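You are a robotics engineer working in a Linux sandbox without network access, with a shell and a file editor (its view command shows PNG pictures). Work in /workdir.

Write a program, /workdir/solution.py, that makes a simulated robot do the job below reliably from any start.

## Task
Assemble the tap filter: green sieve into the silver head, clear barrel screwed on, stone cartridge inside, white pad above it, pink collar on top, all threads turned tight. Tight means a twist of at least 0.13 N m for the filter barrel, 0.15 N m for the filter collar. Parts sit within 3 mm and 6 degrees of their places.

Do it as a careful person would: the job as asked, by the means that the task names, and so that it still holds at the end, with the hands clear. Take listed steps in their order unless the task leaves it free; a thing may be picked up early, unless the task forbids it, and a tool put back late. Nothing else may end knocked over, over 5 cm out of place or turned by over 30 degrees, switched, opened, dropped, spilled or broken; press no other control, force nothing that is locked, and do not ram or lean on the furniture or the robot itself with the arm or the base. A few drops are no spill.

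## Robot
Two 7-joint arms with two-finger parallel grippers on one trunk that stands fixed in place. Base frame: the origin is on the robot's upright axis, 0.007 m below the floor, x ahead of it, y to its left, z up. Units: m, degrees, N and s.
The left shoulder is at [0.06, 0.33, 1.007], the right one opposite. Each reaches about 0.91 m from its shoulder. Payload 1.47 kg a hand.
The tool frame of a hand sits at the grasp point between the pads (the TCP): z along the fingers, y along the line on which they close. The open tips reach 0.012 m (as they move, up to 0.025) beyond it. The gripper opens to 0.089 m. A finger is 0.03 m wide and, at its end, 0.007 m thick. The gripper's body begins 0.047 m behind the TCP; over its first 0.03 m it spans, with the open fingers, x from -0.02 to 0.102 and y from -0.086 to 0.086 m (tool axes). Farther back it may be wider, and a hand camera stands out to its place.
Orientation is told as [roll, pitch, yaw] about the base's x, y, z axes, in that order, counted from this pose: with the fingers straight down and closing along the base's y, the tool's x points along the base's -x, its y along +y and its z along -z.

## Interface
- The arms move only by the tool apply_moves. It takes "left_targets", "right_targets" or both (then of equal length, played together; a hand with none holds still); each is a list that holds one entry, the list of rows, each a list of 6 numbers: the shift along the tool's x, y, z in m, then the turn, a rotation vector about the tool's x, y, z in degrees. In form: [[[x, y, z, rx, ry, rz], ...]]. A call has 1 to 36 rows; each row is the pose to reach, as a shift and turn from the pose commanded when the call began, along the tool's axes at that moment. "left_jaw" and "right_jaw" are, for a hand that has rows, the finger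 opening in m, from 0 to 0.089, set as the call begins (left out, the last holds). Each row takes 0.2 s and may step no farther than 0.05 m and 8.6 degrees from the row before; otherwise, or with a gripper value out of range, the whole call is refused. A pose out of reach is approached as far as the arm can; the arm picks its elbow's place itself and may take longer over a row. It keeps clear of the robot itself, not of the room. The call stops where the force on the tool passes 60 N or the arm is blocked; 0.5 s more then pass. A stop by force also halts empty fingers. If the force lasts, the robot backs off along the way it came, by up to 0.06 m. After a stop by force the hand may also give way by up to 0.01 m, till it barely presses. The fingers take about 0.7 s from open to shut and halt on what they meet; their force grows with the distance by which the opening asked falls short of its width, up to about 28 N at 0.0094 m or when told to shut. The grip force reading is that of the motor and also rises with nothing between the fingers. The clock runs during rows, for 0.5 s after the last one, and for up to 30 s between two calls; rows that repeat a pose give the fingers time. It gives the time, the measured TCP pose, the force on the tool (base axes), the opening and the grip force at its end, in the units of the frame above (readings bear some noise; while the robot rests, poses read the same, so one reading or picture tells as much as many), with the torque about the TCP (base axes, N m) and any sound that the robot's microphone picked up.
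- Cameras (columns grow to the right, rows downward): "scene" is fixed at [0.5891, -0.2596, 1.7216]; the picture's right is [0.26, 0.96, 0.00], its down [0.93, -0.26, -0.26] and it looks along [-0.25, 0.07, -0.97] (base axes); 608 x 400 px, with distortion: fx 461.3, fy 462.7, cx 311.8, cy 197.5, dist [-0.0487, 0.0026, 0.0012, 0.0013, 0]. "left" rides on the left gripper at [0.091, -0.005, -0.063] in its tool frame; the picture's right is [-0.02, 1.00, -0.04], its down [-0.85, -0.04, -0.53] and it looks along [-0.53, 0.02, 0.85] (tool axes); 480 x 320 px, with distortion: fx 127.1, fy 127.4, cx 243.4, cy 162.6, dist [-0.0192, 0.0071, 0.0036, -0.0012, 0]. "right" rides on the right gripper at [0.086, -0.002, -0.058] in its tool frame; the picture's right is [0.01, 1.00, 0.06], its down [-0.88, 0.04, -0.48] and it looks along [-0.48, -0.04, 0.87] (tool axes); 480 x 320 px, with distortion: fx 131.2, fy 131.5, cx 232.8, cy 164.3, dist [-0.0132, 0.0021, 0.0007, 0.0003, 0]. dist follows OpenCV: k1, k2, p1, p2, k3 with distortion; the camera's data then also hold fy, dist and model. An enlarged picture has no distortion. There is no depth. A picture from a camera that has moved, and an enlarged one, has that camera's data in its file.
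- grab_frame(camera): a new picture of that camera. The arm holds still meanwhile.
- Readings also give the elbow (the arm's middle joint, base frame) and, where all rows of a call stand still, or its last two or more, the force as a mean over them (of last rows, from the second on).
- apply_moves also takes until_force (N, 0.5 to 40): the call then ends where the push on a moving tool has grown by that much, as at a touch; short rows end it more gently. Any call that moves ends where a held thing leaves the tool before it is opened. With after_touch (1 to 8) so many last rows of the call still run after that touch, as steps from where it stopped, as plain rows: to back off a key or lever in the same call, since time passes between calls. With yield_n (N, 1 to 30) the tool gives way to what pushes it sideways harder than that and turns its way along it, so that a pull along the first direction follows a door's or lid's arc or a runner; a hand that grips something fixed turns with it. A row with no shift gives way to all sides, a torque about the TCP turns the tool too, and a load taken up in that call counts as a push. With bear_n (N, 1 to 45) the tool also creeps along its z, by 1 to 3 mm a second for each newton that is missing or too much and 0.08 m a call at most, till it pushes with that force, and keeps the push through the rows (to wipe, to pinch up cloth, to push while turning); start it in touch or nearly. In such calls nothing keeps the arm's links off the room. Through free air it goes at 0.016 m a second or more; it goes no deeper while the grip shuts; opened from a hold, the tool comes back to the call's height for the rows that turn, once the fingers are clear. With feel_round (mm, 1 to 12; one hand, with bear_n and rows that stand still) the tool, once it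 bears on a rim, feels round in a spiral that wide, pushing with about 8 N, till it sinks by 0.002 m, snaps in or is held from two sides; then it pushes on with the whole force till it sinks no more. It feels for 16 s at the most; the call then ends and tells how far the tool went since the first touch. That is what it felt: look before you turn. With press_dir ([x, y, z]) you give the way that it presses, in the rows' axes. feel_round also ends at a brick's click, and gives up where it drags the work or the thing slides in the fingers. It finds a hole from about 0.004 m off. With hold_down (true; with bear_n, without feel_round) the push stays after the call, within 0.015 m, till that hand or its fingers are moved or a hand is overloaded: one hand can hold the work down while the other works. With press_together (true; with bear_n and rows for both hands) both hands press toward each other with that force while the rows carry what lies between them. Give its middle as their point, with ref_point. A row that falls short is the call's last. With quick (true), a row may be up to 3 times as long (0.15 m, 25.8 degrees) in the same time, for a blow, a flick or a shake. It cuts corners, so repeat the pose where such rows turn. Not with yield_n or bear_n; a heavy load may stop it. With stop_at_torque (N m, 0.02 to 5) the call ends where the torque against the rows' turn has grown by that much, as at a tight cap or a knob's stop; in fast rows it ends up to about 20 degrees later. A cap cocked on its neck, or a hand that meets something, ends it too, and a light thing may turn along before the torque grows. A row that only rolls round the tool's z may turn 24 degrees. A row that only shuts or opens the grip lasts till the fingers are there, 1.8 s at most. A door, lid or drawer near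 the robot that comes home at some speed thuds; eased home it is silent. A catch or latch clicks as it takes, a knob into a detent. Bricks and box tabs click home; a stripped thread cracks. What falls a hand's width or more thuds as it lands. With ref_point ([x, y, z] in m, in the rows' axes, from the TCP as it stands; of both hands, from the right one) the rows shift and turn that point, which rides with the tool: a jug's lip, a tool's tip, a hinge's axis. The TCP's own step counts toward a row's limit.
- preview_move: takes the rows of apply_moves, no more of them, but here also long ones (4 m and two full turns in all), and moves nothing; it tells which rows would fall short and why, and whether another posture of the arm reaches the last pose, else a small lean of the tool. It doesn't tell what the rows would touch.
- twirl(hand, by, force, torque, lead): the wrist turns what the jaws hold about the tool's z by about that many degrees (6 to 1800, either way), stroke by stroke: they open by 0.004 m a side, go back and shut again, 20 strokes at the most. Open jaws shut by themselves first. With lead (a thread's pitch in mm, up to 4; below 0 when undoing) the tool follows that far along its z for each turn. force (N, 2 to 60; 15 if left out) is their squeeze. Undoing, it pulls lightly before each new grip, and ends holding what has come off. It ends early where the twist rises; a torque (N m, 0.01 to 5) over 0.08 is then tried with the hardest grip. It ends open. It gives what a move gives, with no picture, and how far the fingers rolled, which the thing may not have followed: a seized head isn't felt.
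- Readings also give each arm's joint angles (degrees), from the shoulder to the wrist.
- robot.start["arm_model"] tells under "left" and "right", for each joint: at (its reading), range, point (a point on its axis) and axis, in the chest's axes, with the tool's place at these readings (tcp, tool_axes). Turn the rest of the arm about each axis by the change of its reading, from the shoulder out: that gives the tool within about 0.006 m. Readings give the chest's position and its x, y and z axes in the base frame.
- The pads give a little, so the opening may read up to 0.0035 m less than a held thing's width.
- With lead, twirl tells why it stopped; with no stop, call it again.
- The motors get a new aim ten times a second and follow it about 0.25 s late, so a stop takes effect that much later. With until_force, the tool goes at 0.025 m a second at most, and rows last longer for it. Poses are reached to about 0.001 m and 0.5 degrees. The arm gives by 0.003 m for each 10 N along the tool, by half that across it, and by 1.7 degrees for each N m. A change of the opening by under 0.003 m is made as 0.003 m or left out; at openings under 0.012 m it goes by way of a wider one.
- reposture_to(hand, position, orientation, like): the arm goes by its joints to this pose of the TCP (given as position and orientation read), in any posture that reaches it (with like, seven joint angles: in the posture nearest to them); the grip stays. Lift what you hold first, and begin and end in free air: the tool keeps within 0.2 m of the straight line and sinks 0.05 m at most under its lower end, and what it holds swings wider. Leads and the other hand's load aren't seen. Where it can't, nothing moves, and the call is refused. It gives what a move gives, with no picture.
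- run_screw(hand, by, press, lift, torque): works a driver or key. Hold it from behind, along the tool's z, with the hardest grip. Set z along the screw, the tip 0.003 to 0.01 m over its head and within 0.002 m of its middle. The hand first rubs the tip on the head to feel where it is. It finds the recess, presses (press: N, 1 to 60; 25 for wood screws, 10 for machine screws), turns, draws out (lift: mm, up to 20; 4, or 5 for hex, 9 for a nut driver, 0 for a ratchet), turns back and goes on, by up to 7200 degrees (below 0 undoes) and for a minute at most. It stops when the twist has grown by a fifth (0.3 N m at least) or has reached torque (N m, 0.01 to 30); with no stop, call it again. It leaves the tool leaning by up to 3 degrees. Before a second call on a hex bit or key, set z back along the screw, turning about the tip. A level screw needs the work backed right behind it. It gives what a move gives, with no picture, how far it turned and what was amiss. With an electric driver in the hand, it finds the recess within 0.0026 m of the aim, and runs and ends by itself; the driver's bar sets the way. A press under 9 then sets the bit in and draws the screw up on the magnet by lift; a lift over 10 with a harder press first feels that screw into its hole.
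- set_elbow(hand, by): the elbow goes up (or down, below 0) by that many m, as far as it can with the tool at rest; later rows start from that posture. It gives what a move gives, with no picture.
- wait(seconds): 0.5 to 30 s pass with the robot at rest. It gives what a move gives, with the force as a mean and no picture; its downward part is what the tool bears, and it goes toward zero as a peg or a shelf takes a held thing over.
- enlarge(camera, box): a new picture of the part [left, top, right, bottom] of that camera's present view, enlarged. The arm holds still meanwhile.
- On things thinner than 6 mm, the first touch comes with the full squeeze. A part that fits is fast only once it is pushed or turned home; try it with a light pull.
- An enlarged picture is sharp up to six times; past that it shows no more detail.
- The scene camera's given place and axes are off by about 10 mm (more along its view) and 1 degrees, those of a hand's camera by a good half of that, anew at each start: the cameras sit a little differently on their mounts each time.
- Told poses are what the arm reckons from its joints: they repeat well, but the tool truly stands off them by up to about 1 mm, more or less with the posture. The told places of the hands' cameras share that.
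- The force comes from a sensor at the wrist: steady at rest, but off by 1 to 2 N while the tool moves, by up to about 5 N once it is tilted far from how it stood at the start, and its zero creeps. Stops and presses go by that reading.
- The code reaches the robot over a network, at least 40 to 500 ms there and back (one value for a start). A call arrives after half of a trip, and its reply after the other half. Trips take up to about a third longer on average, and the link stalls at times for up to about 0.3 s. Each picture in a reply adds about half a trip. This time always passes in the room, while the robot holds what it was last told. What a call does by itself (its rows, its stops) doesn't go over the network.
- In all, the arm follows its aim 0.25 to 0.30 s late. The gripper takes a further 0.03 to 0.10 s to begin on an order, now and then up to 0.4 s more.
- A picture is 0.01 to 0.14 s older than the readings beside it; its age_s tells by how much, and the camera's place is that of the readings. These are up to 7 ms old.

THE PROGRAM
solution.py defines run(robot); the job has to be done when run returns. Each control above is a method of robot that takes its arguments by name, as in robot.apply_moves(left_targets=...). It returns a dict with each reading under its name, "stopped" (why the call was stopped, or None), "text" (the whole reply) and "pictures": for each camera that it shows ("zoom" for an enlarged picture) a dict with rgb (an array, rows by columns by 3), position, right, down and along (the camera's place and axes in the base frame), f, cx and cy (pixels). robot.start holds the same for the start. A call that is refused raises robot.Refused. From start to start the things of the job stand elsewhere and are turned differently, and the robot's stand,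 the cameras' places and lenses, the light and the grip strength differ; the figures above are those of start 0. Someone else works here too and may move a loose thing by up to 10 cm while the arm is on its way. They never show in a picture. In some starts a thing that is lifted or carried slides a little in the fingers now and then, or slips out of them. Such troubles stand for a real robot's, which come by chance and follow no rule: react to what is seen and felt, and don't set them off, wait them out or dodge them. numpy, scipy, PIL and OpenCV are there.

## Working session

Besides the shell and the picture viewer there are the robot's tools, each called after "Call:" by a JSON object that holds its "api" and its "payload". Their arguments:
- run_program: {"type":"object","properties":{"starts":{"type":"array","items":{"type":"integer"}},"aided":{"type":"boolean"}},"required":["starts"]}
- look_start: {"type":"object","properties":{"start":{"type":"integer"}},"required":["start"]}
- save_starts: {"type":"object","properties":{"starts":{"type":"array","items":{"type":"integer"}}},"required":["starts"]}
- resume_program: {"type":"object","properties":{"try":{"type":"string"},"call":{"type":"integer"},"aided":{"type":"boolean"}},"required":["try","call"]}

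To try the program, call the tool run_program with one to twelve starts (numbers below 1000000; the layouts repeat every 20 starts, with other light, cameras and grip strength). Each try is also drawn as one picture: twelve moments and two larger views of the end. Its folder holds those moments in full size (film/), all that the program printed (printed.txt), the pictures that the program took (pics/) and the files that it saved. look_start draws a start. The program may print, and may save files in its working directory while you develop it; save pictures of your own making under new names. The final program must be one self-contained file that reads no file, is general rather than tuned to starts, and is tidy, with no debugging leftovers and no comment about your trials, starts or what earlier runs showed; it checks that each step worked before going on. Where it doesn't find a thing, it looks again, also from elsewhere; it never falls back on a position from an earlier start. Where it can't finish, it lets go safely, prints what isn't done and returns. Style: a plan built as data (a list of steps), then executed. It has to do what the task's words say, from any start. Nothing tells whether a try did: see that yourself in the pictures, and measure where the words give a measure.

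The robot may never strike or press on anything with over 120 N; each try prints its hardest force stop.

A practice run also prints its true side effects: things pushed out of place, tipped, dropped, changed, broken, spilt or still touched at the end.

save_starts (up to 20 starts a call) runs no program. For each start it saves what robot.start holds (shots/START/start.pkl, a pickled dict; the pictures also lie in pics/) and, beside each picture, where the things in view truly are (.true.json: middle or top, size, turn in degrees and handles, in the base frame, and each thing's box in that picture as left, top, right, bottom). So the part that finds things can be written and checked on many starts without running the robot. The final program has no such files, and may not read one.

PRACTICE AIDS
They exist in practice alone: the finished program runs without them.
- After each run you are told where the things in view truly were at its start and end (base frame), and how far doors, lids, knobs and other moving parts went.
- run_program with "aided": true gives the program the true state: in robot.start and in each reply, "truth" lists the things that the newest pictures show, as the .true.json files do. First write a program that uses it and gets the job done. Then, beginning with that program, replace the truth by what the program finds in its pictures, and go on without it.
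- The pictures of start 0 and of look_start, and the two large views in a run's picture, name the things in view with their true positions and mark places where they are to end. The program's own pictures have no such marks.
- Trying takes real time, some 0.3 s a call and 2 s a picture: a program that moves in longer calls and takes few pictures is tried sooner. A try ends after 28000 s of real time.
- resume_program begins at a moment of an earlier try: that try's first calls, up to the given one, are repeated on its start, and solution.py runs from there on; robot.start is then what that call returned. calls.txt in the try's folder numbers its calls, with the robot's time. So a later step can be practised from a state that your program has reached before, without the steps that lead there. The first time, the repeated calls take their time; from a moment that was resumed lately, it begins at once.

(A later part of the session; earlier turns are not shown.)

Call:
{"api": "run_program", "payload": {"starts": [168,169,170,171,172,173,174,175,176,177,178,179]}}

```text
start 168: the program ran to its end; ended at 681 s after 428 calls; force stops 0; side effects: none; picture: runs/057_start168/film.png
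truly, at the start (base frame, m): filter head middle [0.571, -0.359, 0.762], turned 16.0 degrees; filter sieve middle [0.448, -0.271, 0.76], turned -113.0 degrees; stone cartridge middle [0.588, -0.264, 0.766], turned -120.0 degrees; filter pad middle [0.415, -0.517, 0.755], turned -150.0 degrees; filter barrel middle [0.489, -0.196, 0.777], turned -37.0 degrees; filter collar middle [0.567, -0.533, 0.763], turned -68.0 degrees; kitchen scale tare button middle [0.678, -0.041, 0.768], slid to -0.0 (shut 0.0, open 0.002); dial middle [0.773, -0.187, 0.797], turned to 0.0 degrees (shut 0.0, open 355.0); measuring jug middle [0.802, -0.385, 0.822], turned -75.0 degrees; kitchen scale middle [0.766, 0.01, 0.758], turned -92.0 degrees; kitchen timer middle [0.773, -0.187, 0.766], turned -79.0 degrees
truly, at the end (base frame, m): filter head middle [0.574, -0.361, 0.762], turned 133.0 degrees; filter sieve middle [0.574, -0.361, 0.764], turned 2.0 degrees; stone cartridge middle [0.574, -0.362, 0.792], turned -73.0 degrees; filter pad middle [0.574, -0.362, 0.815], turned -103.0 degrees; filter barrel middle [0.574, -0.361, 0.795], turned -79.0 degrees; filter collar middle [0.574, -0.361, 0.826], turned -137.0 degrees
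truly, parts that move: kitchen scale tare button slides from 0 (shut) to 2 (open) mm: -0 at the start, -0 to -0 on the way, -0 at the end; dial turns from 0 (shut) to 355 (open) degrees: 0 at the start, 0 to 0 on the way, 0 at the end; food cupboard door turns from 0 (shut) to 88 (open) degrees: 0 at the start, 0 to 0 on the way, 0 at the end; rice cooker heat dial turns from 210 (shut) to 0 (open) degrees: 210 at the start, 210 to 210 on the way, 210 at the end; top drawer slides from 0 (shut) to 380 (open) mm: 34.4 at the start, 34.4 to 34.4 on the way, 34.4 at the end
The barrel is turned to 0.39 N m.
The collar is turned to 0.35 N m.
The tap filter is assembled.

start 169: the program ran to its end; ended at 669 s after 424 calls; force stops 0; side effects: none; picture: runs/057_start169/film.png
truly, at the start (base frame, m): filter head middle [0.464, -0.389, 0.771], turned 101.0 degrees; filter sieve middle [0.549, -0.152, 0.769], turned 3.0 degrees; stone cartridge middle [0.493, 0.01, 0.775], turned -131.0 degrees; filter pad middle [0.731, -0.436, 0.764], turned 70.0 degrees; filter barrel middle [0.624, -0.057, 0.786], turned -178.0 degrees; filter collar middle [0.466, -0.071, 0.772], turned -52.0 degrees; dial middle [0.69, 0.002, 0.806], turned to 0.0 degrees (shut 0.0, open 355.0); kitchen timer middle [0.69, 0.002, 0.776], turned -75.0 degrees; kitchen scale tare button middle [0.648, 0.124, 0.778], slid to -0.0 (shut 0.0, open 0.002); kitchen scale middle [0.686, 0.218, 0.768], turned -55.0 degrees; measuring jug middle [0.8, -0.171, 0.831], turned -106.0 degrees
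truly, at the end (base frame, m): filter head middle [0.504, -0.227, 0.771], turned -102.0 degrees; filter sieve middle [0.504, -0.228, 0.773], turned 155.0 degrees; stone cartridge middle [0.504, -0.228, 0.801], turned -48.0 degrees; filter pad middle [0.504, -0.228, 0.823], turned 152.0 degrees; filter barrel middle [0.504, -0.227, 0.803], turned 160.0 degrees; filter collar middle [0.504, -0.227, 0.834], turned 139.0 degrees
truly, parts that move: dial turns from 0 (shut) to 355 (open) degrees: 0 at the start, 0 to 0 on the way, 0 at the end; kitchen scale tare button slides from 0 (shut) to 2 (open) mm: -0 at the start, -0 to -0 on the way, -0 at the end; food cupboard door turns from 0 (shut) to 88 (open) degrees: 0 at the start, 0 to 0 on the way, 0 at the end; top drawer slides from 0 (shut) to 380 (open) mm: 0 at the start, 0 to 0 on the way, 0 at the end; rice cooker heat dial turns from 210 (shut) to 0 (open) degrees: 210 at the start, 210 to 210 on the way, 210 at the end
The barrel is turned to 0.34 N m.
The collar is turned to 0.51 N m.
The tap filter is assembled.

start 170: the program ran to its end; ended at 598 s after 370 calls; force stops 0; side effects: none; picture: runs/057_start170/film.png
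truly, at the start (base frame, m): filter head middle [0.503, -0.077, 0.768], turned 68.0 degrees; filter sieve middle [0.475, -0.338, 0.766], turned -8.0 degrees; stone cartridge middle [0.472, -0.216, 0.772], turned -42.0 degrees; filter pad middle [0.335, -0.409, 0.761], turned 69.0 degrees; filter barrel middle [0.427, -0.037, 0.782], turned -16.0 degrees; filter collar middle [0.543, -0.258, 0.768], turned -50.0 degrees; kitchen scale tare button middle [0.594, 0.066, 0.775], slid to -0.0 (shut 0.0, open 0.002); kitchen scale middle [0.66, 0.144, 0.765], turned -73.0 degrees; measuring jug middle [0.662, -0.283, 0.828], turned -145.0 degrees; dial middle [0.704, -0.122, 0.803], turned to 0.0 degrees (shut 0.0, open 355.0); kitchen timer middle [0.704, -0.122, 0.773], turned -122.0 degrees; top drawer middle [0.529, 0.148, 0.625], slid to 0.0 (shut 0.0, open 0.38)
truly, at the end (base frame, m): filter head middle [0.504, -0.076, 0.768], turned -166.0 degrees; filter sieve middle [0.504, -0.077, 0.769], turned 164.0 degrees; stone cartridge middle [0.504, -0.077, 0.796], turned 86.0 degrees; filter pad middle [0.504, -0.078, 0.817], turned -155.0 degrees; filter barrel middle [0.504, -0.076, 0.798], turned -161.0 degrees; filter collar middle [0.504, -0.076, 0.827], turned 89.0 degrees; measuring jug middle [0.662, -0.283, 0.828], turned -145.0 degrees
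truly, parts that move: kitchen scale tare button slides from 0 (shut) to 2 (open) mm: -0 at the start, -0 to -0 on the way, -0 at the end; dial turns from 0 (shut) to 355 (open) degrees: 0 at the start, 0 to 0 on the way, 0 at the end; top drawer slides from 0 (shut) to 380 (open) mm: 0 at the start, 0 to 0 on the way, 0 at the end; rice cooker heat dial turns from 210 (shut) to 0 (open) degrees: 210 at the start, 210 to 210 on the way, 210 at the end; food cupboard door turns from 0 (shut) to 88 (open) degrees: 0 at the start, 0 to 0 on the way, 0 at the end; middle drawer slides from 0 (shut) to 380 (open) mm: 32.9 at the start, 32.9 to 32.9 on the way, 32.9 at the end
The barrel is turned to 0.39 N m.
The collar is turned to 0.36 N m.
The tap filter is assembled.

start 171: the program ran to its end; ended at 654 s after 429 calls; force stops 0; side effects: none; picture: runs/057_start171/film.png
truly, at the start (base frame, m): filter head middle [0.472, -0.371, 0.762], turned -142.0 degrees; filter sieve middle [0.384, -0.263, 0.76], turned -112.0 degrees; stone cartridge middle [0.503, -0.502, 0.766], turned 117.0 degrees; filter pad middle [0.559, -0.386, 0.755], turned 109.0 degrees; filter barrel middle [0.496, -0.214, 0.777], turned -146.0 degrees; filter collar middle [0.553, -0.291, 0.762], turned -36.0 degrees; kitchen scale tare button middle [0.63, -0.088, 0.768], slid to -0.0 (shut 0.0, open 0.002); measuring jug middle [0.69, -0.347, 0.821], turned -129.0 degrees; kitchen scale middle [0.709, -0.023, 0.758], turned -83.0 degrees; dial middle [0.649, -0.224, 0.797], turned to 0.0 degrees (shut 0.0, open 355.0); kitchen timer middle [0.649, -0.224, 0.766], turned -127.0 degrees; rice cooker heat dial middle [0.783, -0.467, 0.799], turned to 210.0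 degrees (shut 210.0, open 0.0)
truly, at the end (base frame, m): filter head middle [0.473, -0.372, 0.762], turned 176.0 degrees; filter sieve middle [0.473, -0.373, 0.764], turned -157.0 degrees; stone cartridge middle [0.473, -0.373, 0.792], turned 104.0 degrees; filter pad middle [0.473, -0.374, 0.815], turned 89.0 degrees; filter barrel middle [0.473, -0.372, 0.794], turned -171.0 degrees; filter collar middle [0.473, -0.372, 0.826], turned 41.0 degrees; dial middle [0.649, -0.224, 0.797], turned to 0.0 degrees (shut 0.0, open 355.0); measuring jug middle [0.69, -0.347, 0.821], turned -129.0 degrees; kitchen timer middle [0.649, -0.224, 0.766], turned -127.0 degrees
truly, parts that move: kitchen scale tare button slides from 0 (shut) to 2 (open) mm: -0 at the start, -0 to -0 on the way, -0 at the end; dial turns from 0 (shut) to 355 (open) degrees: 0 at the start, 0 to 0 on the way, 0 at the end; rice cooker heat dial turns from 210 (shut) to 0 (open) degrees: 210 at the start, 210 to 210 on the way, 210 at the end; food cupboard door turns from 0 (shut) to 88 (open) degrees: 0 at the start, 0 to 0 on the way, 0 at the end; top drawer slides from 0 (shut) to 380 (open) mm: 0 at the start, 0 to 0 on the way, 0 at the end
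The barrel is turned to 0.35 N m.
The collar is turned to 0.62 N m.
The tap filter is assembled.

start 172: the program ran to its end; ended at 552 s after 329 calls; force stops 0; side effects: none; picture: runs/057_start172/film.png
truly, at the start (base frame, m): filter head middle [0.574, -0.226, 0.759], turned 112.0 degrees; filter sieve middle [0.407, -0.504, 0.756], turned 52.0 degrees; stone cartridge middle [0.561, -0.349, 0.763], turned 154.0 degrees; filter pad middle [0.492, -0.544, 0.752], turned -24.0 degrees; filter barrel middle [0.444, -0.424, 0.773], turned -114.0 degrees; filter collar middle [0.469, -0.347, 0.759], turned -129.0 degrees; kitchen scale tare button middle [0.708, -0.133, 0.766], slid to -0.0 (shut 0.0, open 0.002); kitchen scale middle [0.777, -0.057, 0.756], turned -75.0 degrees; top drawer middle [0.583, -0.001, 0.616], slid to 0.0648 (shut 0.0, open 0.38); dial middle [0.749, -0.265, 0.794], turned to 0.0 degrees (shut 0.0, open 355.0); kitchen timer middle [0.749, -0.265, 0.764], turned -152.0 degrees; wooden spatula middle [0.598, -0.046, 0.591], turned -14.0 degrees
truly, at the end (base frame, m): filter head middle [0.575, -0.227, 0.759], turned 11.0 degrees; filter sieve middle [0.575, -0.228, 0.76], turned -48.0 degrees; stone cartridge middle [0.575, -0.228, 0.786], turned 99.0 degrees; filter pad middle [0.575, -0.228, 0.808], turned -80.0 degrees; filter barrel middle [0.575, -0.227, 0.789], turned 79.0 degrees; filter collar middle [0.575, -0.227, 0.818], turned 142.0 degrees; measuring jug middle [0.684, -0.476, 0.819], turned -129.0 degrees
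truly, parts that move: kitchen scale tare button slides from 0 (shut) to 2 (open) mm: -0 at the start, -0 to -0 on the way, -0 at the end; top drawer slides from 0 (shut) to 380 (open) mm: 64.8 at the start, 64.8 to 64.8 on the way, 64.8 at the end; dial turns from 0 (shut) to 355 (open) degrees: 0 at the start, 0 to 0 on the way, 0 at the end; food cupboard door turns from 0 (shut) to 88 (open) degrees: 0 at the start, 0 to 0 on the way, 0 at the end; middle drawer slides from 0 (shut) to 380 (open) mm: 0 at the start, 0 to 0 on the way, 0 at the end; rice cooker heat dial turns from 210 (shut) to 0 (open) degrees: 210 at the start, 210 to 210 on the way, 210 at the end
The barrel is turned to 0.36 N m.
The collar is turned to 0.36 N m.
The tap filter is assembled.

start 173: the program ran to its end; ended at 666 s after 404 calls; force stops 0; side effects: none; picture: runs/057_start173/film.png
truly, at the start (base frame, m): filter head middle [0.626, -0.178, 0.761], turned -54.0 degrees; filter sieve middle [0.668, -0.041, 0.759], turned -113.0 degrees; stone cartridge middle [0.669, 0.114, 0.765], turned 105.0 degrees; filter pad middle [0.823, -0.303, 0.754], turned 64.0 degrees; filter barrel middle [0.549, -0.017, 0.776], turned 89.0 degrees; filter collar middle [0.615, -0.332, 0.761], turned -121.0 degrees; kitchen scale tare button middle [0.649, 0.241, 0.767], slid to -0.0 (shut 0.0, open 0.002)
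truly, at the end (base frame, m): filter head middle [0.579, -0.117, 0.761], turned 46.0 degrees; filter sieve middle [0.579, -0.118, 0.763], turned -11.0 degrees; stone cartridge middle [0.579, -0.119, 0.791], turned 158.0 degrees; filter pad middle [0.579, -0.119, 0.814], turned 107.0 degrees; filter barrel middle [0.579, -0.117, 0.793], turned 15.0 degrees; filter collar middle [0.579, -0.117, 0.825], turned 179.0 degrees
truly, parts that move: kitchen scale tare button slides from 0 (shut) to 2 (open) mm: -0 at the start, -0 to -0 on the way, -0 at the end; dial turns from 0 (shut) to 355 (open) degrees: 0 at the start, 0 to 0 on the way, 0 at the end; top drawer slides from 0 (shut) to 380 (open) mm: 0 at the start, 0 to 0 on the way, 0 at the end; middle drawer slides from 0 (shut) to 380 (open) mm: 41.7 at the start, 41.7 to 41.7 on the way, 41.7 at the end; food cupboard door turns from 0 (shut) to 88 (open) degrees: 0 at the start, 0 to 0 on the way, 0 at the end; rice cooker heat dial turns from 210 (shut) to 0 (open) degrees: 210 at the start, 210 to 210 on the way, 210 at the end
The barrel is turned to 0.42 N m.
The collar is turned to 0.35 N m.
The tap filter is assembled.

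start 174: the program ran to its end; ended at 733 s after 388 calls; force stops 0; side effects: none; picture: runs/057_start174/film.png
truly, at the start (base frame, m): filter head middle [0.532, -0.293, 0.756], turned 167.0 degrees; filter sieve middle [0.609, -0.104, 0.754], turned 154.0 degrees; stone cartridge middle [0.47, -0.112, 0.76], turned -125.0 degrees; filter pad middle [0.464, -0.431, 0.749], turned 69.0 degrees; filter barrel middle [0.504, 0.009, 0.771], turned 133.0 degrees; filter collar middle [0.639, -0.258, 0.757], turned 141.0 degrees; dial middle [0.682, 0.021, 0.792], turned to 0.0 degrees (shut 0.0, open 355.0); kitchen scale tare button middle [0.639, 0.161, 0.763], slid to -0.0 (shut 0.0, open 0.002); kitchen timer middle [0.682, 0.021, 0.761], turned -126.0 degrees
truly, at the end (base frame, m): filter head middle [0.533, -0.294, 0.756], turned -84.0 degrees; filter sieve middle [0.533, -0.295, 0.758], turned -101.0 degrees; stone cartridge middle [0.533, -0.295, 0.785], turned -80.0 degrees; filter pad middle [0.533, -0.296, 0.807], turned 116.0 degrees; filter barrel middle [0.533, -0.294, 0.788], turned 171.0 degrees; filter collar middle [0.533, -0.294, 0.818], turned 75.0 degrees
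truly, parts that move: dial turns from 0 (shut) to 355 (open) degrees: 0 at the start, 0 to 0 on the way, 0 at the end; kitchen scale tare button slides from 0 (shut) to 2 (open) mm: -0 at the start, -0 to -0 on the way, -0 at the end; rice cooker heat dial turns from 210 (shut) to 0 (open) degrees: 210 at the start, 210 to 210 on the way, 210 at the end; food cupboard door turns from 0 (shut) to 88 (open) degrees: 0 at the start, 0 to 0 on the way, 0 at the end; top drawer slides from 0 (shut) to 380 (open) mm: 0 at the start, 0 to 0 on the way, 0 at the end; middle drawer slides from 0 (shut) to 380 (open) mm: 0 at the start, 0 to 0 on the way, 0 at the end
The barrel is turned to 0.56 N m.
The collar is turned to 0.38 N m.
The tap filter is assembled.

start 175: the program ran to its end; ended at 712 s after 445 calls; force stops 0; side effects: none; picture: runs/057_start175/film.png
truly, at the start (base frame, m): filter head middle [0.547, -0.367, 0.76], turned 152.0 degrees; filter sieve middle [0.551, 0.013, 0.758], turned -112.0 degrees; stone cartridge middle [0.562, -0.222, 0.764], turned -36.0 degrees; filter pad middle [0.635, -0.238, 0.753], turned -73.0 degrees; filter barrel middle [0.452, -0.377, 0.773], turned -11.0 degrees; filter collar middle [0.539, -0.144, 0.76], turned -146.0 degrees; kitchen scale tare button middle [0.646, 0.095, 0.767], slid to -0.0 (shut 0.0, open 0.002); dial middle [0.748, -0.116, 0.796], turned to 0.0 degrees (shut 0.0, open 355.0); kitchen timer middle [0.748, -0.116, 0.766], turned -93.0 degrees; kitchen scale middle [0.724, 0.161, 0.757], turned -82.0 degrees; measuring jug middle [0.733, -0.263, 0.821], turned -138.0 degrees; top drawer middle [0.582, 0.166, 0.618], slid to 0.0 (shut 0.0, open 0.38)
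truly, at the end (base frame, m): filter head middle [0.499, -0.288, 0.76], turned 62.0 degrees; filter sieve middle [0.499, -0.289, 0.762], turned -170.0 degrees; stone cartridge middle [0.498, -0.289, 0.787], turned 95.0 degrees; filter pad middle [0.499, -0.289, 0.807], turned 67.0 degrees; filter barrel middle [0.499, -0.288, 0.789], turned -57.0 degrees; filter collar middle [0.499, -0.288, 0.818], turned -3.0 degrees
truly, parts that move: kitchen scale tare button slides from 0 (shut) to 2 (open) mm: -0 at the start, -0 to -0 on the way, -0 at the end; dial turns from 0 (shut) to 355 (open) degrees: 0 at the start, 0 to 0 on the way, 0 at the end; top drawer slides from 0 (shut) to 380 (open) mm: 0 at the start, 0 to 0 on the way, 0 at the end; rice cooker heat dial turns from 210 (shut) to 0 (open) degrees: 210 at the start, 210 to 210 on the way, 210 at the end; food cupboard door turns from 0 (shut) to 88 (open) degrees: 0 at the start, 0 to 0 on the way, 0 at the end
Setback while trying to put the sieve into the head: the sieve is not to be seen where it should be
The barrel is turned to 0.46 N m.
The collar is turned to 0.50 N m.
The tap filter is assembled.

start 176: the program ran to its end; ended at 647 s after 402 calls; force stops 0; side effects: none; picture: runs/057_start176/film.png
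truly, at the start (base frame, m): filter head middle [0.632, -0.051, 0.756], turned 129.0 degrees; filter sieve middle [0.7, -0.156, 0.754], turned -91.0 degrees; stone cartridge middle [0.721, -0.335, 0.76], turned -161.0 degrees; filter pad middle [0.674, -0.268, 0.749], turned -158.0 degrees; filter barrel middle [0.723, -0.042, 0.771], turned 50.0 degrees; filter collar middle [0.613, -0.217, 0.756], turned 89.0 degrees
truly, at the end (base frame, m): filter head middle [0.63, -0.067, 0.756], turned 44.0 degrees; filter sieve middle [0.631, -0.067, 0.758], turned -173.0 degrees; stone cartridge middle [0.63, -0.068, 0.786], turned 145.0 degrees; filter pad middle [0.631, -0.068, 0.808], turned 152.0 degrees; filter barrel middle [0.63, -0.067, 0.788], turned -82.0 degrees; filter collar middle [0.63, -0.067, 0.82], turned -15.0 degrees
truly, parts that move: kitchen scale tare button slides from 0 (shut) to 2 (open) mm: -0 at the start, -0 to -0 on the way, -0 at the end; dial turns from 0 (shut) to 355 (open) degrees: 0 at the start, 0 to 0 on the way, 0 at the end; top drawer slides from 0 (shut) to 380 (open) mm: 0 at the start, 0 to 0 on the way, 0 at the end; food cupboard door turns from 0 (shut) to 88 (open) degrees: 13.6 at the start, 13.6 to 13.6 on the way, 13.6 at the end; middle drawer slides from 0 (shut) to 380 (open) mm: 0 at the start, 0 to 0 on the way, 0 at the end; rice cooker heat dial turns from 210 (shut) to 0 (open) degrees: 210 at the start, 210 to 210 on the way, 210 at the end
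The barrel is turned to 0.37 N m.
The collar is turned to 0.60 N m.
The tap filter is assembled.

start 177: the program ran to its end; ended at 1045 s after 600 calls; force stops 0; side effects: none; picture: runs/057_start177/film.png
truly, at the start (base frame, m): filter head middle [0.462, -0.378, 0.759], turned 81.0 degrees; filter sieve middle [0.544, -0.606, 0.757], turned 36.0 degrees; stone cartridge middle [0.479, -0.131, 0.763], turned 57.0 degrees; filter pad middle [0.727, -0.627, 0.752], turned -108.0 degrees; filter barrel middle [0.467, -0.527, 0.774], turned -3.0 degrees; filter collar middle [0.499, -0.246, 0.76], turned -117.0 degrees; measuring jug middle [0.676, -0.426, 0.819], turned -50.0 degrees; kitchen scale tare button middle [0.684, -0.041, 0.765], slid to -0.0 (shut 0.0, open 0.002); dial middle [0.707, -0.19, 0.794], turned to 0.0 degrees (shut 0.0, open 355.0)
truly, at the end (base frame, m): filter head middle [0.463, -0.378, 0.759], turned 157.0 degrees; filter sieve middle [0.463, -0.379, 0.761], turned 178.0 degrees; stone cartridge middle [0.463, -0.379, 0.788], turned 143.0 degrees; filter pad middle [0.463, -0.38, 0.811], turned -32.0 degrees; filter barrel middle [0.463, -0.378, 0.791], turned -30.0 degrees; filter collar middle [0.463, -0.378, 0.822], turned -126.0 degrees; measuring jug middle [0.676, -0.426, 0.819], turned -50.0 degrees
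truly, parts that move: kitchen scale tare button slides from 0 (shut) to 2 (open) mm: -0 at the start, -0 to -0 on the way, -0 at the end; dial turns from 0 (shut) to 355 (open) degrees: 0 at the start, 0 to 0 on the way, 0 at the end; top drawer slides from 0 (shut) to 380 (open) mm: 0 at the start, 0 to 0 on the way, 0 at the end; rice cooker heat dial turns from 210 (shut) to 0 (open) degrees: 210 at the start, 210 to 210 on the way, 210 at the end; food cupboard door turns from 0 (shut) to 88 (open) degrees: 0 at the start, 0 to 0 on the way, 0 at the end; middle drawer slides from 0 (shut) to 380 (open) mm: 0 at the start, 0 to 0 on the way, 0 at the end
The barrel is turned to 0.33 N m.
Setback while trying to put the cartridge into the barrel: the cartridge is not to be seen where it should be
Setback while trying to put the cartridge into the barrel: the cartridge slipped out of the fingers
The collar is turned to 0.34 N m.
The tap filter is assembled.

start 178: the program ran to its end; ended at 632 s after 342 calls; force stops 0; side effects: none; picture: runs/057_start178/film.png
truly, at the start (base frame, m): filter head middle [0.688, -0.073, 0.77], turned -30.0 degrees; filter sieve middle [0.59, 0.136, 0.768], turned -119.0 degrees; stone cartridge middle [0.683, -0.237, 0.774], turned 58.0 degrees; filter pad middle [0.786, -0.198, 0.763], turned -70.0 degrees; filter barrel middle [0.585, -0.032, 0.785], turned -44.0 degrees; filter collar middle [0.647, -0.14, 0.771], turned 6.0 degrees; kitchen scale tare button middle [0.661, 0.29, 0.777], slid to -0.0 (shut 0.0, open 0.002); dial middle [0.807, 0.149, 0.806], turned to 0.0 degrees (shut 0.0, open 355.0); kitchen timer middle [0.807, 0.149, 0.775], turned -74.0 degrees
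truly, at the end (base frame, m): filter head middle [0.555, 0.058, 0.77], turned 66.0 degrees; filter sieve middle [0.555, 0.057, 0.772], turned -16.0 degrees; stone cartridge middle [0.555, 0.057, 0.799], turned 95.0 degrees; filter pad middle [0.555, 0.057, 0.821], turned -52.0 degrees; filter barrel middle [0.555, 0.058, 0.801], turned 0.0 degrees; filter collar middle [0.555, 0.058, 0.831], turned 0.0 degrees
truly, parts that move: kitchen scale tare button slides from 0 (shut) to 2 (open) mm: -0 at the start, -0 to -0 on the way, -0 at the end; dial turns from 0 (shut) to 355 (open) degrees: 0 at the start, 0 to 0 on the way, 0 at the end; top drawer slides from 0 (shut) to 380 (open) mm: 49.9 at the start, 49.9 to 49.9 on the way, 49.9 at the end; middle drawer slides from 0 (shut) to 380 (open) mm: 0 at the start, 0 to 0 on the way, 0 at the end; food cupboard door turns from 0 (shut) to 88 (open) degrees: 15.6 at the start, 15.6 to 15.6 on the way, 15.6 at the end; rice cooker heat dial turns from 210 (shut) to 0 (open) degrees: 210 at the start, 210 to 210 on the way, 210 at the end
The barrel is turned to 0.47 N m.
The collar is turned to 0.40 N m.
The tap filter is assembled.

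start 179: the program ran to its end; ended at 641 s after 438 calls; force stops 0; side effects: none; picture: runs/057_start179/film.png
truly, at the start (base frame, m): filter head middle [0.55, -0.269, 0.763], turned 1.0 degrees; filter sieve middle [0.485, -0.369, 0.761], turned -173.0 degrees; stone cartridge middle [0.641, -0.421, 0.767], turned 49.0 degrees; filter pad middle [0.439, -0.342, 0.757], turned -97.0 degrees; filter barrel middle [0.629, -0.241, 0.778], turned -55.0 degrees; filter collar middle [0.463, -0.581, 0.764], turned -44.0 degrees
truly, at the end (base frame, m): filter head middle [0.545, -0.304, 0.763], turned 65.0 degrees; filter sieve middle [0.545, -0.305, 0.765], turned -105.0 degrees; stone cartridge middle [0.545, -0.305, 0.792], turned -110.0 degrees; filter pad middle [0.545, -0.305, 0.814], turned 114.0 degrees; filter barrel middle [0.545, -0.304, 0.794], turned 74.0 degrees; filter collar middle [0.545, -0.304, 0.824], turned -113.0 degrees
truly, parts that move: dial turns from 0 (shut) to 355 (open) degrees: 0 at the start, 0 to 0 on the way, 0 at the end; food cupboard door turns from 0 (shut) to 88 (open) degrees: 0 at the start, 0 to 0 on the way, 0 at the end; top drawer slides from 0 (shut) to 380 (open) mm: 0 at the start, 0 to 0 on the way, 0 at the end; kitchen scale tare button slides from 0 (shut) to 2 (open) mm: -0 at the start, -0 to -0 on the way, -0 at the end; middle drawer slides from 0 (shut) to 380 (open) mm: 0 at the start, 0 to 0 on the way, 0 at the end; rice cooker heat dial turns from 210 (shut) to 0 (open) degrees: 210 at the start, 210 to 210 on the way, 210 at the end
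The barrel is turned to 0.36 N m.
The collar is turned to 0.54 N m.
The tap filter is assembled.
```

```bash
cd /workdir && cmp solution.py tmp/final_057.py && echo same && wc -l solution.py && ls runs | tail -15 && ls runs/057_start177 && cat runs/057_start177/printed.txt
```

```text
same
1594 solution.py
056_start141
056_start157
056_start166
057_start168
057_start169
057_start170
057_start171
057_start172
057_start173
057_start174
057_start175
057_start176
057_start177
057_start178
057_start179
calls.txt
film
film.png
pics
printed.txt
solution.py
The barrel is turned to 0.33 N m.
Setback while trying to put the cartridge into the barrel: the cartridge is not to be seen where it should be
Setback while trying to put the cartridge into the barrel: the cartridge slipped out of the fingers
The collar is turned to 0.34 N m.
The tap filter is assembled.
```

```bash
cd /workdir && sed -n 1,420p solution.py
```

```text
"""Assembles the tap filter with two arms.

The right hand finds the parts with its camera, stands the head on a free spot and
stacks the rest on it. The left hand holds the head while a thread is turned tight,
and fetches what the right one cannot reach. The job itself is the list PLAN at the
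end of this file.

Lengths are in m and angles in degrees. A pose is [x, y, z, lean x, lean y, yaw]:
the hand points down, is turned by yaw, and then leans by that rotation vector.
"""
import copy
import itertools
from dataclasses import dataclass, replace

import cv2
import numpy as np
from scipy.optimize import least_squares
from scipy.spatial.transform import Rotation


class Setback(Exception):
    """Something did not go as meant; the step may be tried again."""


# ---------------------------------------------------------------- geometry

MM = 0.001
UP = np.array([0.0, 0.0, 1.0])
FINGERS_DOWN = np.diag([-1.0, 1.0, -1.0])


def length(vector):
    return np.linalg.norm(vector, axis=-1)


def grid(xs, ys):
    return np.array(list(itertools.product(xs, ys, [0])))


def level(angle):
    """The level unit vector that points at this angle from the base's x."""
    angle = np.radians(angle)
    return np.stack([np.cos(angle), np.sin(angle), np.zeros_like(angle)], axis=-1)


def bearing(vector):
    return np.degrees(np.arctan2(vector[1], vector[0]))


def nearest_angle(angle, near):
    """The angle, changed by whole turns to lie near the other one."""
    return near + (angle - near + 180) % 360 - 180


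def turn(rotation_vector):
    return Rotation.from_rotvec(rotation_vector, degrees=True).as_matrix()


def turn_vector(matrix):
    return Rotation.from_matrix(matrix).as_rotvec(degrees=True)


def make_pose(position, yaw, tilt=0.0):
    """A pose whose fingers close along a level line; tilt raises the camera's side."""
    return np.r_[position, tilt * level(yaw + 90)[:2], yaw]


def axes_of(pose):
    """The tool's axes, as columns, for one pose or many."""
    pose = np.asarray(pose)
    return turn(pose[..., 3:] * [1, 1, 0]) @ turn(pose[..., 3:] * UP) @ FINGERS_DOWN


def lean_of(direction):
    """The level rotation vector that takes straight up to this direction."""
    axis = np.cross(UP, direction)
    return axis / max(length(axis), 1e-9) * np.degrees(np.arctan2(length(axis), direction[2]))


def pose_of(position, axes, near_yaw):
    lean = lean_of(-axes[:, 2])
    yaw = bearing(-(turn(-lean) @ axes)[:, 0])
    return np.r_[position, lean[:2], nearest_angle(yaw, near_yaw)]


def shifted(pose, shift=(0, 0, 0), yaw=0.0):
    return pose + np.r_[shift, 0, 0, yaw]


def backed(pose, distance):
    """The pose drawn back along the fingers."""
    return shifted(pose, -distance * axes_of(pose)[:, 2])


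def swung(pose, pivot, rotation_vector):
    """The pose turned about this point."""
    rotation = turn(rotation_vector)
    return pose_of(pivot + rotation @ (pose[:3] - pivot), rotation @ axes_of(pose), pose[5])


def placing(local, point, yaw, tilt=0.0):
    """The pose that brings a place given in the tool's frame to this point."""
    pose = make_pose(point, yaw, tilt)
    return shifted(pose, -axes_of(pose) @ local)


def between(start, goal, step, turn_step=8.0):
    """Evenly spaced poses after start, up to goal."""
    change = goal - start
    angle = np.hypot(length(change[3:5]), change[5]) + 0.3 * min(length(change[3:5]), abs(change[5]))
    count = int(max(1, np.ceil(length(change[:3]) / step), np.ceil(angle / turn_step)))
    return start + np.outer(np.arange(1, count + 1) / count, change)


def along(corners, step, turn_step=8.0):
    return np.vstack([between(a, b, step, turn_step) for a, b in zip(corners, corners[1:])])


# ---------------------------------------------------------------- the things

# Arcs of a ring, counted from the side that faces the camera.
WHOLE, NEAR, WIDE_NEAR, FAR = (-180, 180), (-75, 75), (-125, 125), (110, 250)
FLANKS = ((-85, -85), (85, 85))
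ANY = (-9, 9)  # a colour range that rules nothing out


@dataclass(frozen=True)
class Shape:
    """A round thing at its usual size. Lengths are in mm, heights count from its foot."""
    name: str
    width: float
    height: float
    rings: tuple                    # its edges: radius, height, and the arc that a camera sees
    walls: tuple                    # its upright sides: radius, and the heights between which they run
    face: tuple                     # radius and height of the ring on which its colour is judged
    face_arc: tuple = WHOLE
    redness: tuple = (-0.17, 0.17)  # this and the next two: ranges, as logarithms of ratios
    blueness: tuple = (-0.3, 0.2)
    lightness: tuple = ANY
    least_match: float = 0.8
    grip: float = 4.0               # how high the fingertips take it
    seat: float = 0.0               # how high its foot sits in the finished filter
    threaded: bool = False


HEAD = Shape("head", 47.7, 25.0, threaded=True,
             rings=((20.2, 25.2, WHOLE), (24.0, 17.1, WIDE_NEAR), (22.7, 0.8, NEAR),
                    (16.6, 25.0, WHOLE), (16.5, 18.0, FAR)),
             walls=((23.9, 0, 17),), face=(12, 25), least_match=0.55)
SIEVE = Shape("sieve", 31.65, 20.3, grip=12, seat=4.2,
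              rings=((16.1, 20.5, WHOLE), (15.9, 1.5, NEAR)),
              walls=((15.8, 0, 20.3),), face=(13, 20), redness=(-2, -0.17), blueness=(-2, 0))
BARREL = Shape("barrel", 47.0, 53.9, grip=34, seat=16.7, threaded=True,
               rings=((24.0, 54.5, WHOLE), (20.9, 54.3, WHOLE), (23.9, 1.6, NEAR), (20.9, 2.1, FAR)),
               walls=((23.9, 0, 54.3),), face=(22, 54))
CARTRIDGE = Shape("cartridge", 39.7, 33.3, grip=21, seat=24.9,
                  rings=((20.0, 33.6, WHOLE), (15.4, 34.7, WHOLE), (19.8, 2.6, NEAR)),
                  walls=((19.9, 0, 33.6),), face=(10, 33), redness=(0.1, 0.7), blueness=(-0.9, -0.1))
PAD = Shape("pad", 39.5, 10.9, grip=1.5, seat=58.2,
            rings=((19.8, 10.8, WHOLE), (19.7, 2.3, NEAR)),
            walls=((19.8, 0, 10.9),), face=(13, 11), lightness=(0.2, 9), least_match=1.35)
COLLAR = Shape("collar", 54.2, 26.0, seat=61.5, threaded=True,
               rings=((27.6, 13.7, WHOLE), (8.1, 25.9, WHOLE), (13.0, 27.3, WHOLE), (27.8, 2.2, NEAR)),
               walls=((27.6, 0, 14),), face=(21, 14), redness=(0.08, 0.85), blueness=(-0.15, 0.5))
SIEVE_IN_BARREL = replace(SIEVE, face=(11, SIEVE.seat + SIEVE.height), face_arc=FAR)  # the wall veils its near side
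TIMER = Shape("timer", 64, 58, rings=((31.5, 48, WHOLE), (31.5, 37, NEAR)),
              walls=(), face=(20, 52), redness=(0.7, 9), blueness=ANY, least_match=0.6)
JUG = Shape("jug", 124, 148, rings=((48, 0, WHOLE), (60, 144, WIDE_NEAR)),
            walls=(), face=(40, 0), least_match=0.5)

# The course of the jug's handle as radius and height, and how far handle and spout stand off the jug's axis.
JUG_HANDLE = MM * np.vstack([np.linspace((66, 132), (82, 132), 5), np.linspace((95, 110), (95, 35), 10)])
JUG_EARS = (("handle", 0.088), ("spout", -0.06))
COOKER_BASE = 102    # mm: the radius at which the cooker at the counter's rear stands
COOKER_REACH = 0.14  # how far anything on it stands off its axis

PARTS = (COLLAR, SIEVE, CARTRIDGE, PAD, BARREL, HEAD)  # the easiest to tell apart come first


def stacked(parts):
    """How these parts, from the head upward, look when they are put together."""
    top, casing = parts[-1], [part for part in parts if part.threaded][-1]
    if top is HEAD:
        return HEAD
    edges = [(casing, 0), (casing, 1), (HEAD, 2)] + ([] if top is casing else [(top, 0)])
    rings = [(part.rings[i][0], part.rings[i][1] + part.seat, part.rings[i][2]) for part, i in edges]
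    walls = [(radius, low + part.seat, high + part.seat)
             for part in parts if part.threaded for radius, low, high in part.walls]
    return replace(top, name=HEAD.name, width=casing.width, height=casing.seat + casing.height,
                   rings=tuple(rings), walls=tuple(walls), face=(top.face[0], top.face[1] + top.seat),
                   least_match=0.5, grip=casing.seat + casing.grip)


def outline_of(shape, least_match):
    """The shape, to be known by its edges alone."""
    return replace(shape, least_match=least_match, redness=ANY, blueness=ANY, lightness=ANY)


def on_its_side(shape):
    """How the shape looks when it has fallen over: its straight flanks show, and half of each rim."""
    rims = [(radius, height, NEAR) for radius, *heights in shape.walls for height in heights]
    flanks = [(radius, tuple(heights), flank) for radius, *heights in shape.walls for flank in FLANKS]
    return replace(outline_of(shape, min(0.65, shape.least_match)), rings=(*rims, *flanks))


# ---------------------------------------------------------------- seeing
# A fit places a shape: [x, y, z of its foot, scale, lean x, lean y].

OWN_STAND = 0.2  # nearer than this, a camera sees the robot itself


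def fits_at(feet, scale, axis=UP):
    return np.c_[feet, np.tile([scale, *lean_of(axis)[:2]], (len(feet), 1))]


def ring_points(rings, fits, eye, count):
    """Points on the arcs seen from the eye, as an array of fits by rings by count by 3."""
    radius, height, angle = (np.linspace(*np.transpose([np.resize(ring[i], 2) for ring in rings]), count, axis=1)
                             for i in range(3))
    local = MM * (radius[..., None] * level(angle) + height[..., None] * UP)
    leans = turn(np.c_[fits[:, 4:], np.zeros(len(fits))])
    facing = np.outer(bearing(np.einsum("nij,ni->jn", leans, eye - fits[:, :3])), UP)
    frames = leans @ turn(facing) * fits[:, 3, None, None]
    return fits[:, None, None, :3] + local @ frames.transpose(0, 2, 1)[:, None]


def box_around(foot, reach, height, axis=UP):
    """Points on both rims of a cylinder."""
    upright = [reach * level(angle) + z * UP for angle in range(0, 360, 30) for z in (0, height)]
    return foot + upright @ turn(lean_of(axis)).T


class Picture:
    """A picture from a hand's camera, placed by what is known of that camera's error."""

    def __init__(self, arm, data):
        self.arm, self.data, self.rgb = arm, data, data["rgb"].astype(np.float32)
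        self.told_axes = np.column_stack([data[k] for k in ("right", "down", "along")])
        self.fields = {}

    @property
    def eye(self):
        return self.data["position"] + self.told_axes @ self.arm.camera_error[:3]

    @property
    def axes(self):
        return self.told_axes @ turn(self.arm.camera_error[3:])

    def project(self, points):
        seen = (points - self.eye) @ self.axes
        x, y = (seen[..., i] / np.maximum(seen[..., 2], 1e-3) for i in (0, 1))
        if "dist" in self.data:
            k1, k2, p1, p2, _ = self.data["dist"]
            r2 = x * x + y * y
            gain = 1 + k1 * r2 + k2 * r2 * r2
            x, y = (x * gain + 2 * p1 * x * y + p2 * (r2 + 2 * x * x),
                    y * gain + 2 * p2 * x * y + p1 * (r2 + 2 * y * y))
        f = self.data["f"]
        pixels = np.stack([self.data["cx"] + f * x, self.data["cy"] + self.data.get("fy", f) * y], axis=-1)
        return pixels.clip(-1e4, 1e4).astype(np.float32)

    def pixel_size(self, point):
        return (point - self.eye) @ self.axes[:, 2] / self.data["f"]

    def colours(self, points):
        """The colours at a grid of points; not a number where they are out of view."""
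        return cv2.remap(self.rgb + 5, self.project(points), None, cv2.INTER_LINEAR, borderValue=[np.nan] * 3)

    def edges(self, spread):
        """The edges' strength against their surroundings, as vectors at twice their angle."""
        if spread not in self.fields:
            red, green, blue = cv2.split(cv2.GaussianBlur(self.rgb + 8, (0, 0), 0.8))
            image = np.dstack([np.sqrt((red + green + blue) / 3), 25 * (red - green) / (red + green + 30)])
            dx, dy = cv2.Sobel(image, -1, 1, 0) / 8, cv2.Sobel(image, -1, 0, 1) / 8
            field = np.dstack([(dx * dx - dy * dy).sum(axis=2), (2 * dx * dy).sum(axis=2)])
            strength = np.sqrt(length(field)) + 1e-6
            around = np.sqrt(cv2.GaussianBlur(strength ** 2, (0, 0), 6)) + 0.08
            self.fields[spread] = cv2.GaussianBlur(field / (strength * around)[..., None], (0, 0), spread)
        return self.fields[spread]

    def match(self, rings, fits, spread, count):
        """For each fit, how well the rings lie on edges."""
        pixels = self.project(ring_points(rings, fits, self.eye, count + 2))
        tx, ty = np.moveaxis(pixels[:, :, 2:] - pixels[:, :, :-2], -1, 0).reshape(2, len(fits), -1)
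        field = cv2.remap(self.edges(spread), pixels[:, :, 1:-1].reshape(len(fits), -1, 2), None, cv2.INTER_LINEAR)
        across = (field[..., 0] * (ty * ty - tx * tx) - field[..., 1] * 2 * tx * ty) / (tx * tx + ty * ty + 1e-9)
        weights = np.repeat([max(end - start, 120) for _, _, (start, end) in rings], count)
        return across @ weights / weights.sum()

    def refine(self, rings, fit, free, spreads):
        """Climbs to the best fit nearby, changing only the numbers listed in free. Returns it with its match."""
        pixel, radius = self.pixel_size(fit[:3]), rings[0][0] * MM
        units = np.diag([pixel, pixel, pixel, pixel / radius, *[np.degrees(pixel / radius)] * 2])[list(free)]
        moves = np.array(list(itertools.product((0, -1, 1), repeat=len(free)))) @ units
        for spread in spreads:
            step = spread
            for _ in range(40):
                scores = self.match(rings, fit + step * moves, spread, 48)
                fit = fit + step * moves[scores.argmax()]
                if scores.argmax() == 0:
                    step /= 2
                    if step < spread / 10:
                        break
        return fit, scores.max()

    def looks(self, shape, fit):
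        """The redness, blueness and lightness of the shape's face at this fit."""
        rings = ring_points([(*shape.face, shape.face_arc), (0.8 * shape.width, 0, WHOLE)], fit[None], self.eye, 32)[0]
        face, ground = (ring[~np.isnan(ring[:, 0])] for ring in np.log(self.colours(rings)))
        if len(face) < 16 or len(ground) == 0:
            return [np.nan] * 3
        red, green, blue = np.median(face, axis=0) - np.log(np.median(self.rgb[::4, ::4], axis=(0, 1)) + 5)
        return red - green, blue - green, np.median(face) - np.median(ground)

    def looks_like(self, shape, fit):
        ranges = shape.redness, shape.blueness, shape.lightness
        return all(low <= value <= high for value, (low, high) in zip(self.looks(shape, fit), ranges))

    def find(self, shape, height, scale, allowed, axis=UP):
        """The best sighting of the shape with its foot at about this height and where allowed, or None."""
        radius, top = (size * MM * scale for size in shape.rings[0][:2])
        rows, columns = np.mgrid[0:self.rgb.shape[0]:3, 0:self.rgb.shape[1]:3]
        rays = np.dstack([columns - self.data["cx"], rows - self.data["cy"], 0 * rows + self.data["f"]]) @ self.axes.T
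        rays = rays[rays[..., 2] < 0]
        feet = self.eye + rays * (height + top * axis[2] - self.eye[2]) / rays[:, 2:] - top * axis
        fits = fits_at(feet[allowed(feet)], scale, axis)
        if len(fits) == 0:
            return None
        spread = 2.0 if self.arm.calibrated or radius < 30 * self.pixel_size(np.median(fits[:, :3], axis=0)) else 4.0
        scores, sightings = self.match(shape.rings, fits, spread, 14), []
        for _ in range(4):
            start = fits[scores.argmax()]
            if scores.max() < 0.1:
                break
            scores[length(fits - start) < radius] = 0
            start, _ = self.refine(shape.rings, start, (0, 1) if self.arm.calibrated else (0, 1, 3), [spread])
            fit, score = self.refine(shape.rings, start, (0, 1, 3), (1.2, 0.6))
            if score > shape.least_match and abs(fit[3] / scale - 1) < 0.16 and self.looks_like(shape, fit):
                sightings.append(Sighting(self, fit, score))
        return best_of(sightings)

    def find_lying(self, shape, height, scale, allowed):
        """The best sighting of the shape on its side on a counter of this height; None if it rather seems to stand."""
        outline, axis_height = on_its_side(shape), height + shape.width / 2 * MM * scale
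        lying = best_of(self.find(outline, axis_height, scale, allowed, level(angle)) for angle in range(0, 360, 8))
        return lying if best_of([lying, self.find(shape, height, scale, allowed)]) is lying else None

    def counter_corner(self, height, headings):
        """Where the dark counter's front edge meets the side wall, and the heading into the counter, or None."""
        below = np.r_[self.eye[:2], height]
        depths, offsets = np.arange(-0.45, 0.75, 0.005), np.arange(-0.7, 0.75, 0.005)

        def darkening(image):
            """The strength and the index of the last row across which the image gets much darker."""
            rows = np.nansum(np.clip(image[:-2] - image[2:], -0.25, 0.25), axis=1)
            return rows.max(), np.flatnonzero(rows >= 0.6 * rows.max())[-1] + 1

        def lines(heading):
            points = below + depths[:, None, None] * level(heading) + offsets[:, None] * level(heading + 90)
            image = np.log(self.colours(points).mean(axis=2) + 5)
            image[points[..., 0] < OWN_STAND] = np.nan
            front_strength, front = darkening(image[depths < 0.25])
            wall_strength, wall = darkening(image[front:front + 90, offsets < -0.05].T)
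            return front_strength, wall_strength, points[front, wall], heading

        front, wall, corner, heading = max(map(lines, headings), key=lambda found: found[0] + found[1] / 2)
        return (corner, heading) if front > 12 and wall > 9 else None

    def light_bars(self, lines):
        """For each line of points, how much lighter a thin bar along it is than what lies on both sides of it."""
        aside = np.cross(lines - self.eye, np.gradient(lines, axis=1))
        aside *= 0.016 / length(aside)[..., None]
        left, middle, right = (np.log(self.colours(lines + side * aside).mean(axis=2)) for side in (-1, 0, 1))
        return np.nan_to_num(middle - np.maximum(left, right)).clip(-0.05, 0.3).mean(axis=1)

    def light_bodies(self, feet, radius):
        """For each foot, how clearly a light body of this radius stands out there against the counter."""
        rings = [(radius - 10, 20, NEAR), (radius + 10, 15, NEAR)]
        points = ring_points(rings, fits_at(feet, 1.0), self.eye, 24)
        inside, outside = (np.log(self.colours(points[:, ring]).mean(axis=2)) for ring in (0, 1))
        return np.nan_to_num(inside - outside).clip(0, 0.6).mean(axis=1)


class Sighting:
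    """A thing as one picture shows it."""

    def __init__(self, picture, fit, score):
        self.picture, self.fit, self.score = picture, fit, score
        self.seen = (fit[:3] - picture.eye) @ picture.axes / fit[3]

    def foot(self, scale):
        """Where the thing is, judging its distance by its known size."""
        return self.picture.eye + self.picture.axes @ self.seen * scale


def best_of(sightings):
    return max(filter(None, sightings), key=lambda sighting: sighting.score, default=None)


def solve_camera(sightings, height):
    """The camera's error, the scale and the foot that explain sightings of one thing standing at this height."""
    doubts = np.array([6 * MM] * 3 + [0.6] * 3)
    pictures = [sighting.picture for sighting in sightings]
    seen = np.array([sighting.seen for sighting in sightings])
    eyes, axes = np.array([p.data["position"] for p in pictures]), np.array([p.told_axes for p in pictures])

    def misses(unknowns):
        error, scale, foot = unknowns[:6] * doubts, unknowns[6], np.r_[unknowns[7:], height]
        feet = eyes + np.einsum("nij,nj->ni", axes, error[:3] + scale * seen @ turn(error[3:]).T)
        rays = (foot - eyes) / length(foot - eyes)[:, None] ** 2
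        across, in_depth = np.cross(feet - foot, rays).ravel(), ((feet - foot) * rays).sum(axis=1)
        return np.r_[across / 0.002, in_depth / 0.012, unknowns[:6]]

    solution = least_squares(misses, np.r_[np.zeros(6), 1.0, sightings[0].fit[:2]], loss="soft_l1")
    if np.abs(solution.fun).max() > 6:
        raise Setback("the camera's views do not agree")
    return solution.x[:6] * doubts, solution.x[6], np.r_[solution.x[7:], height]


# ---------------------------------------------------------------- the arms
```

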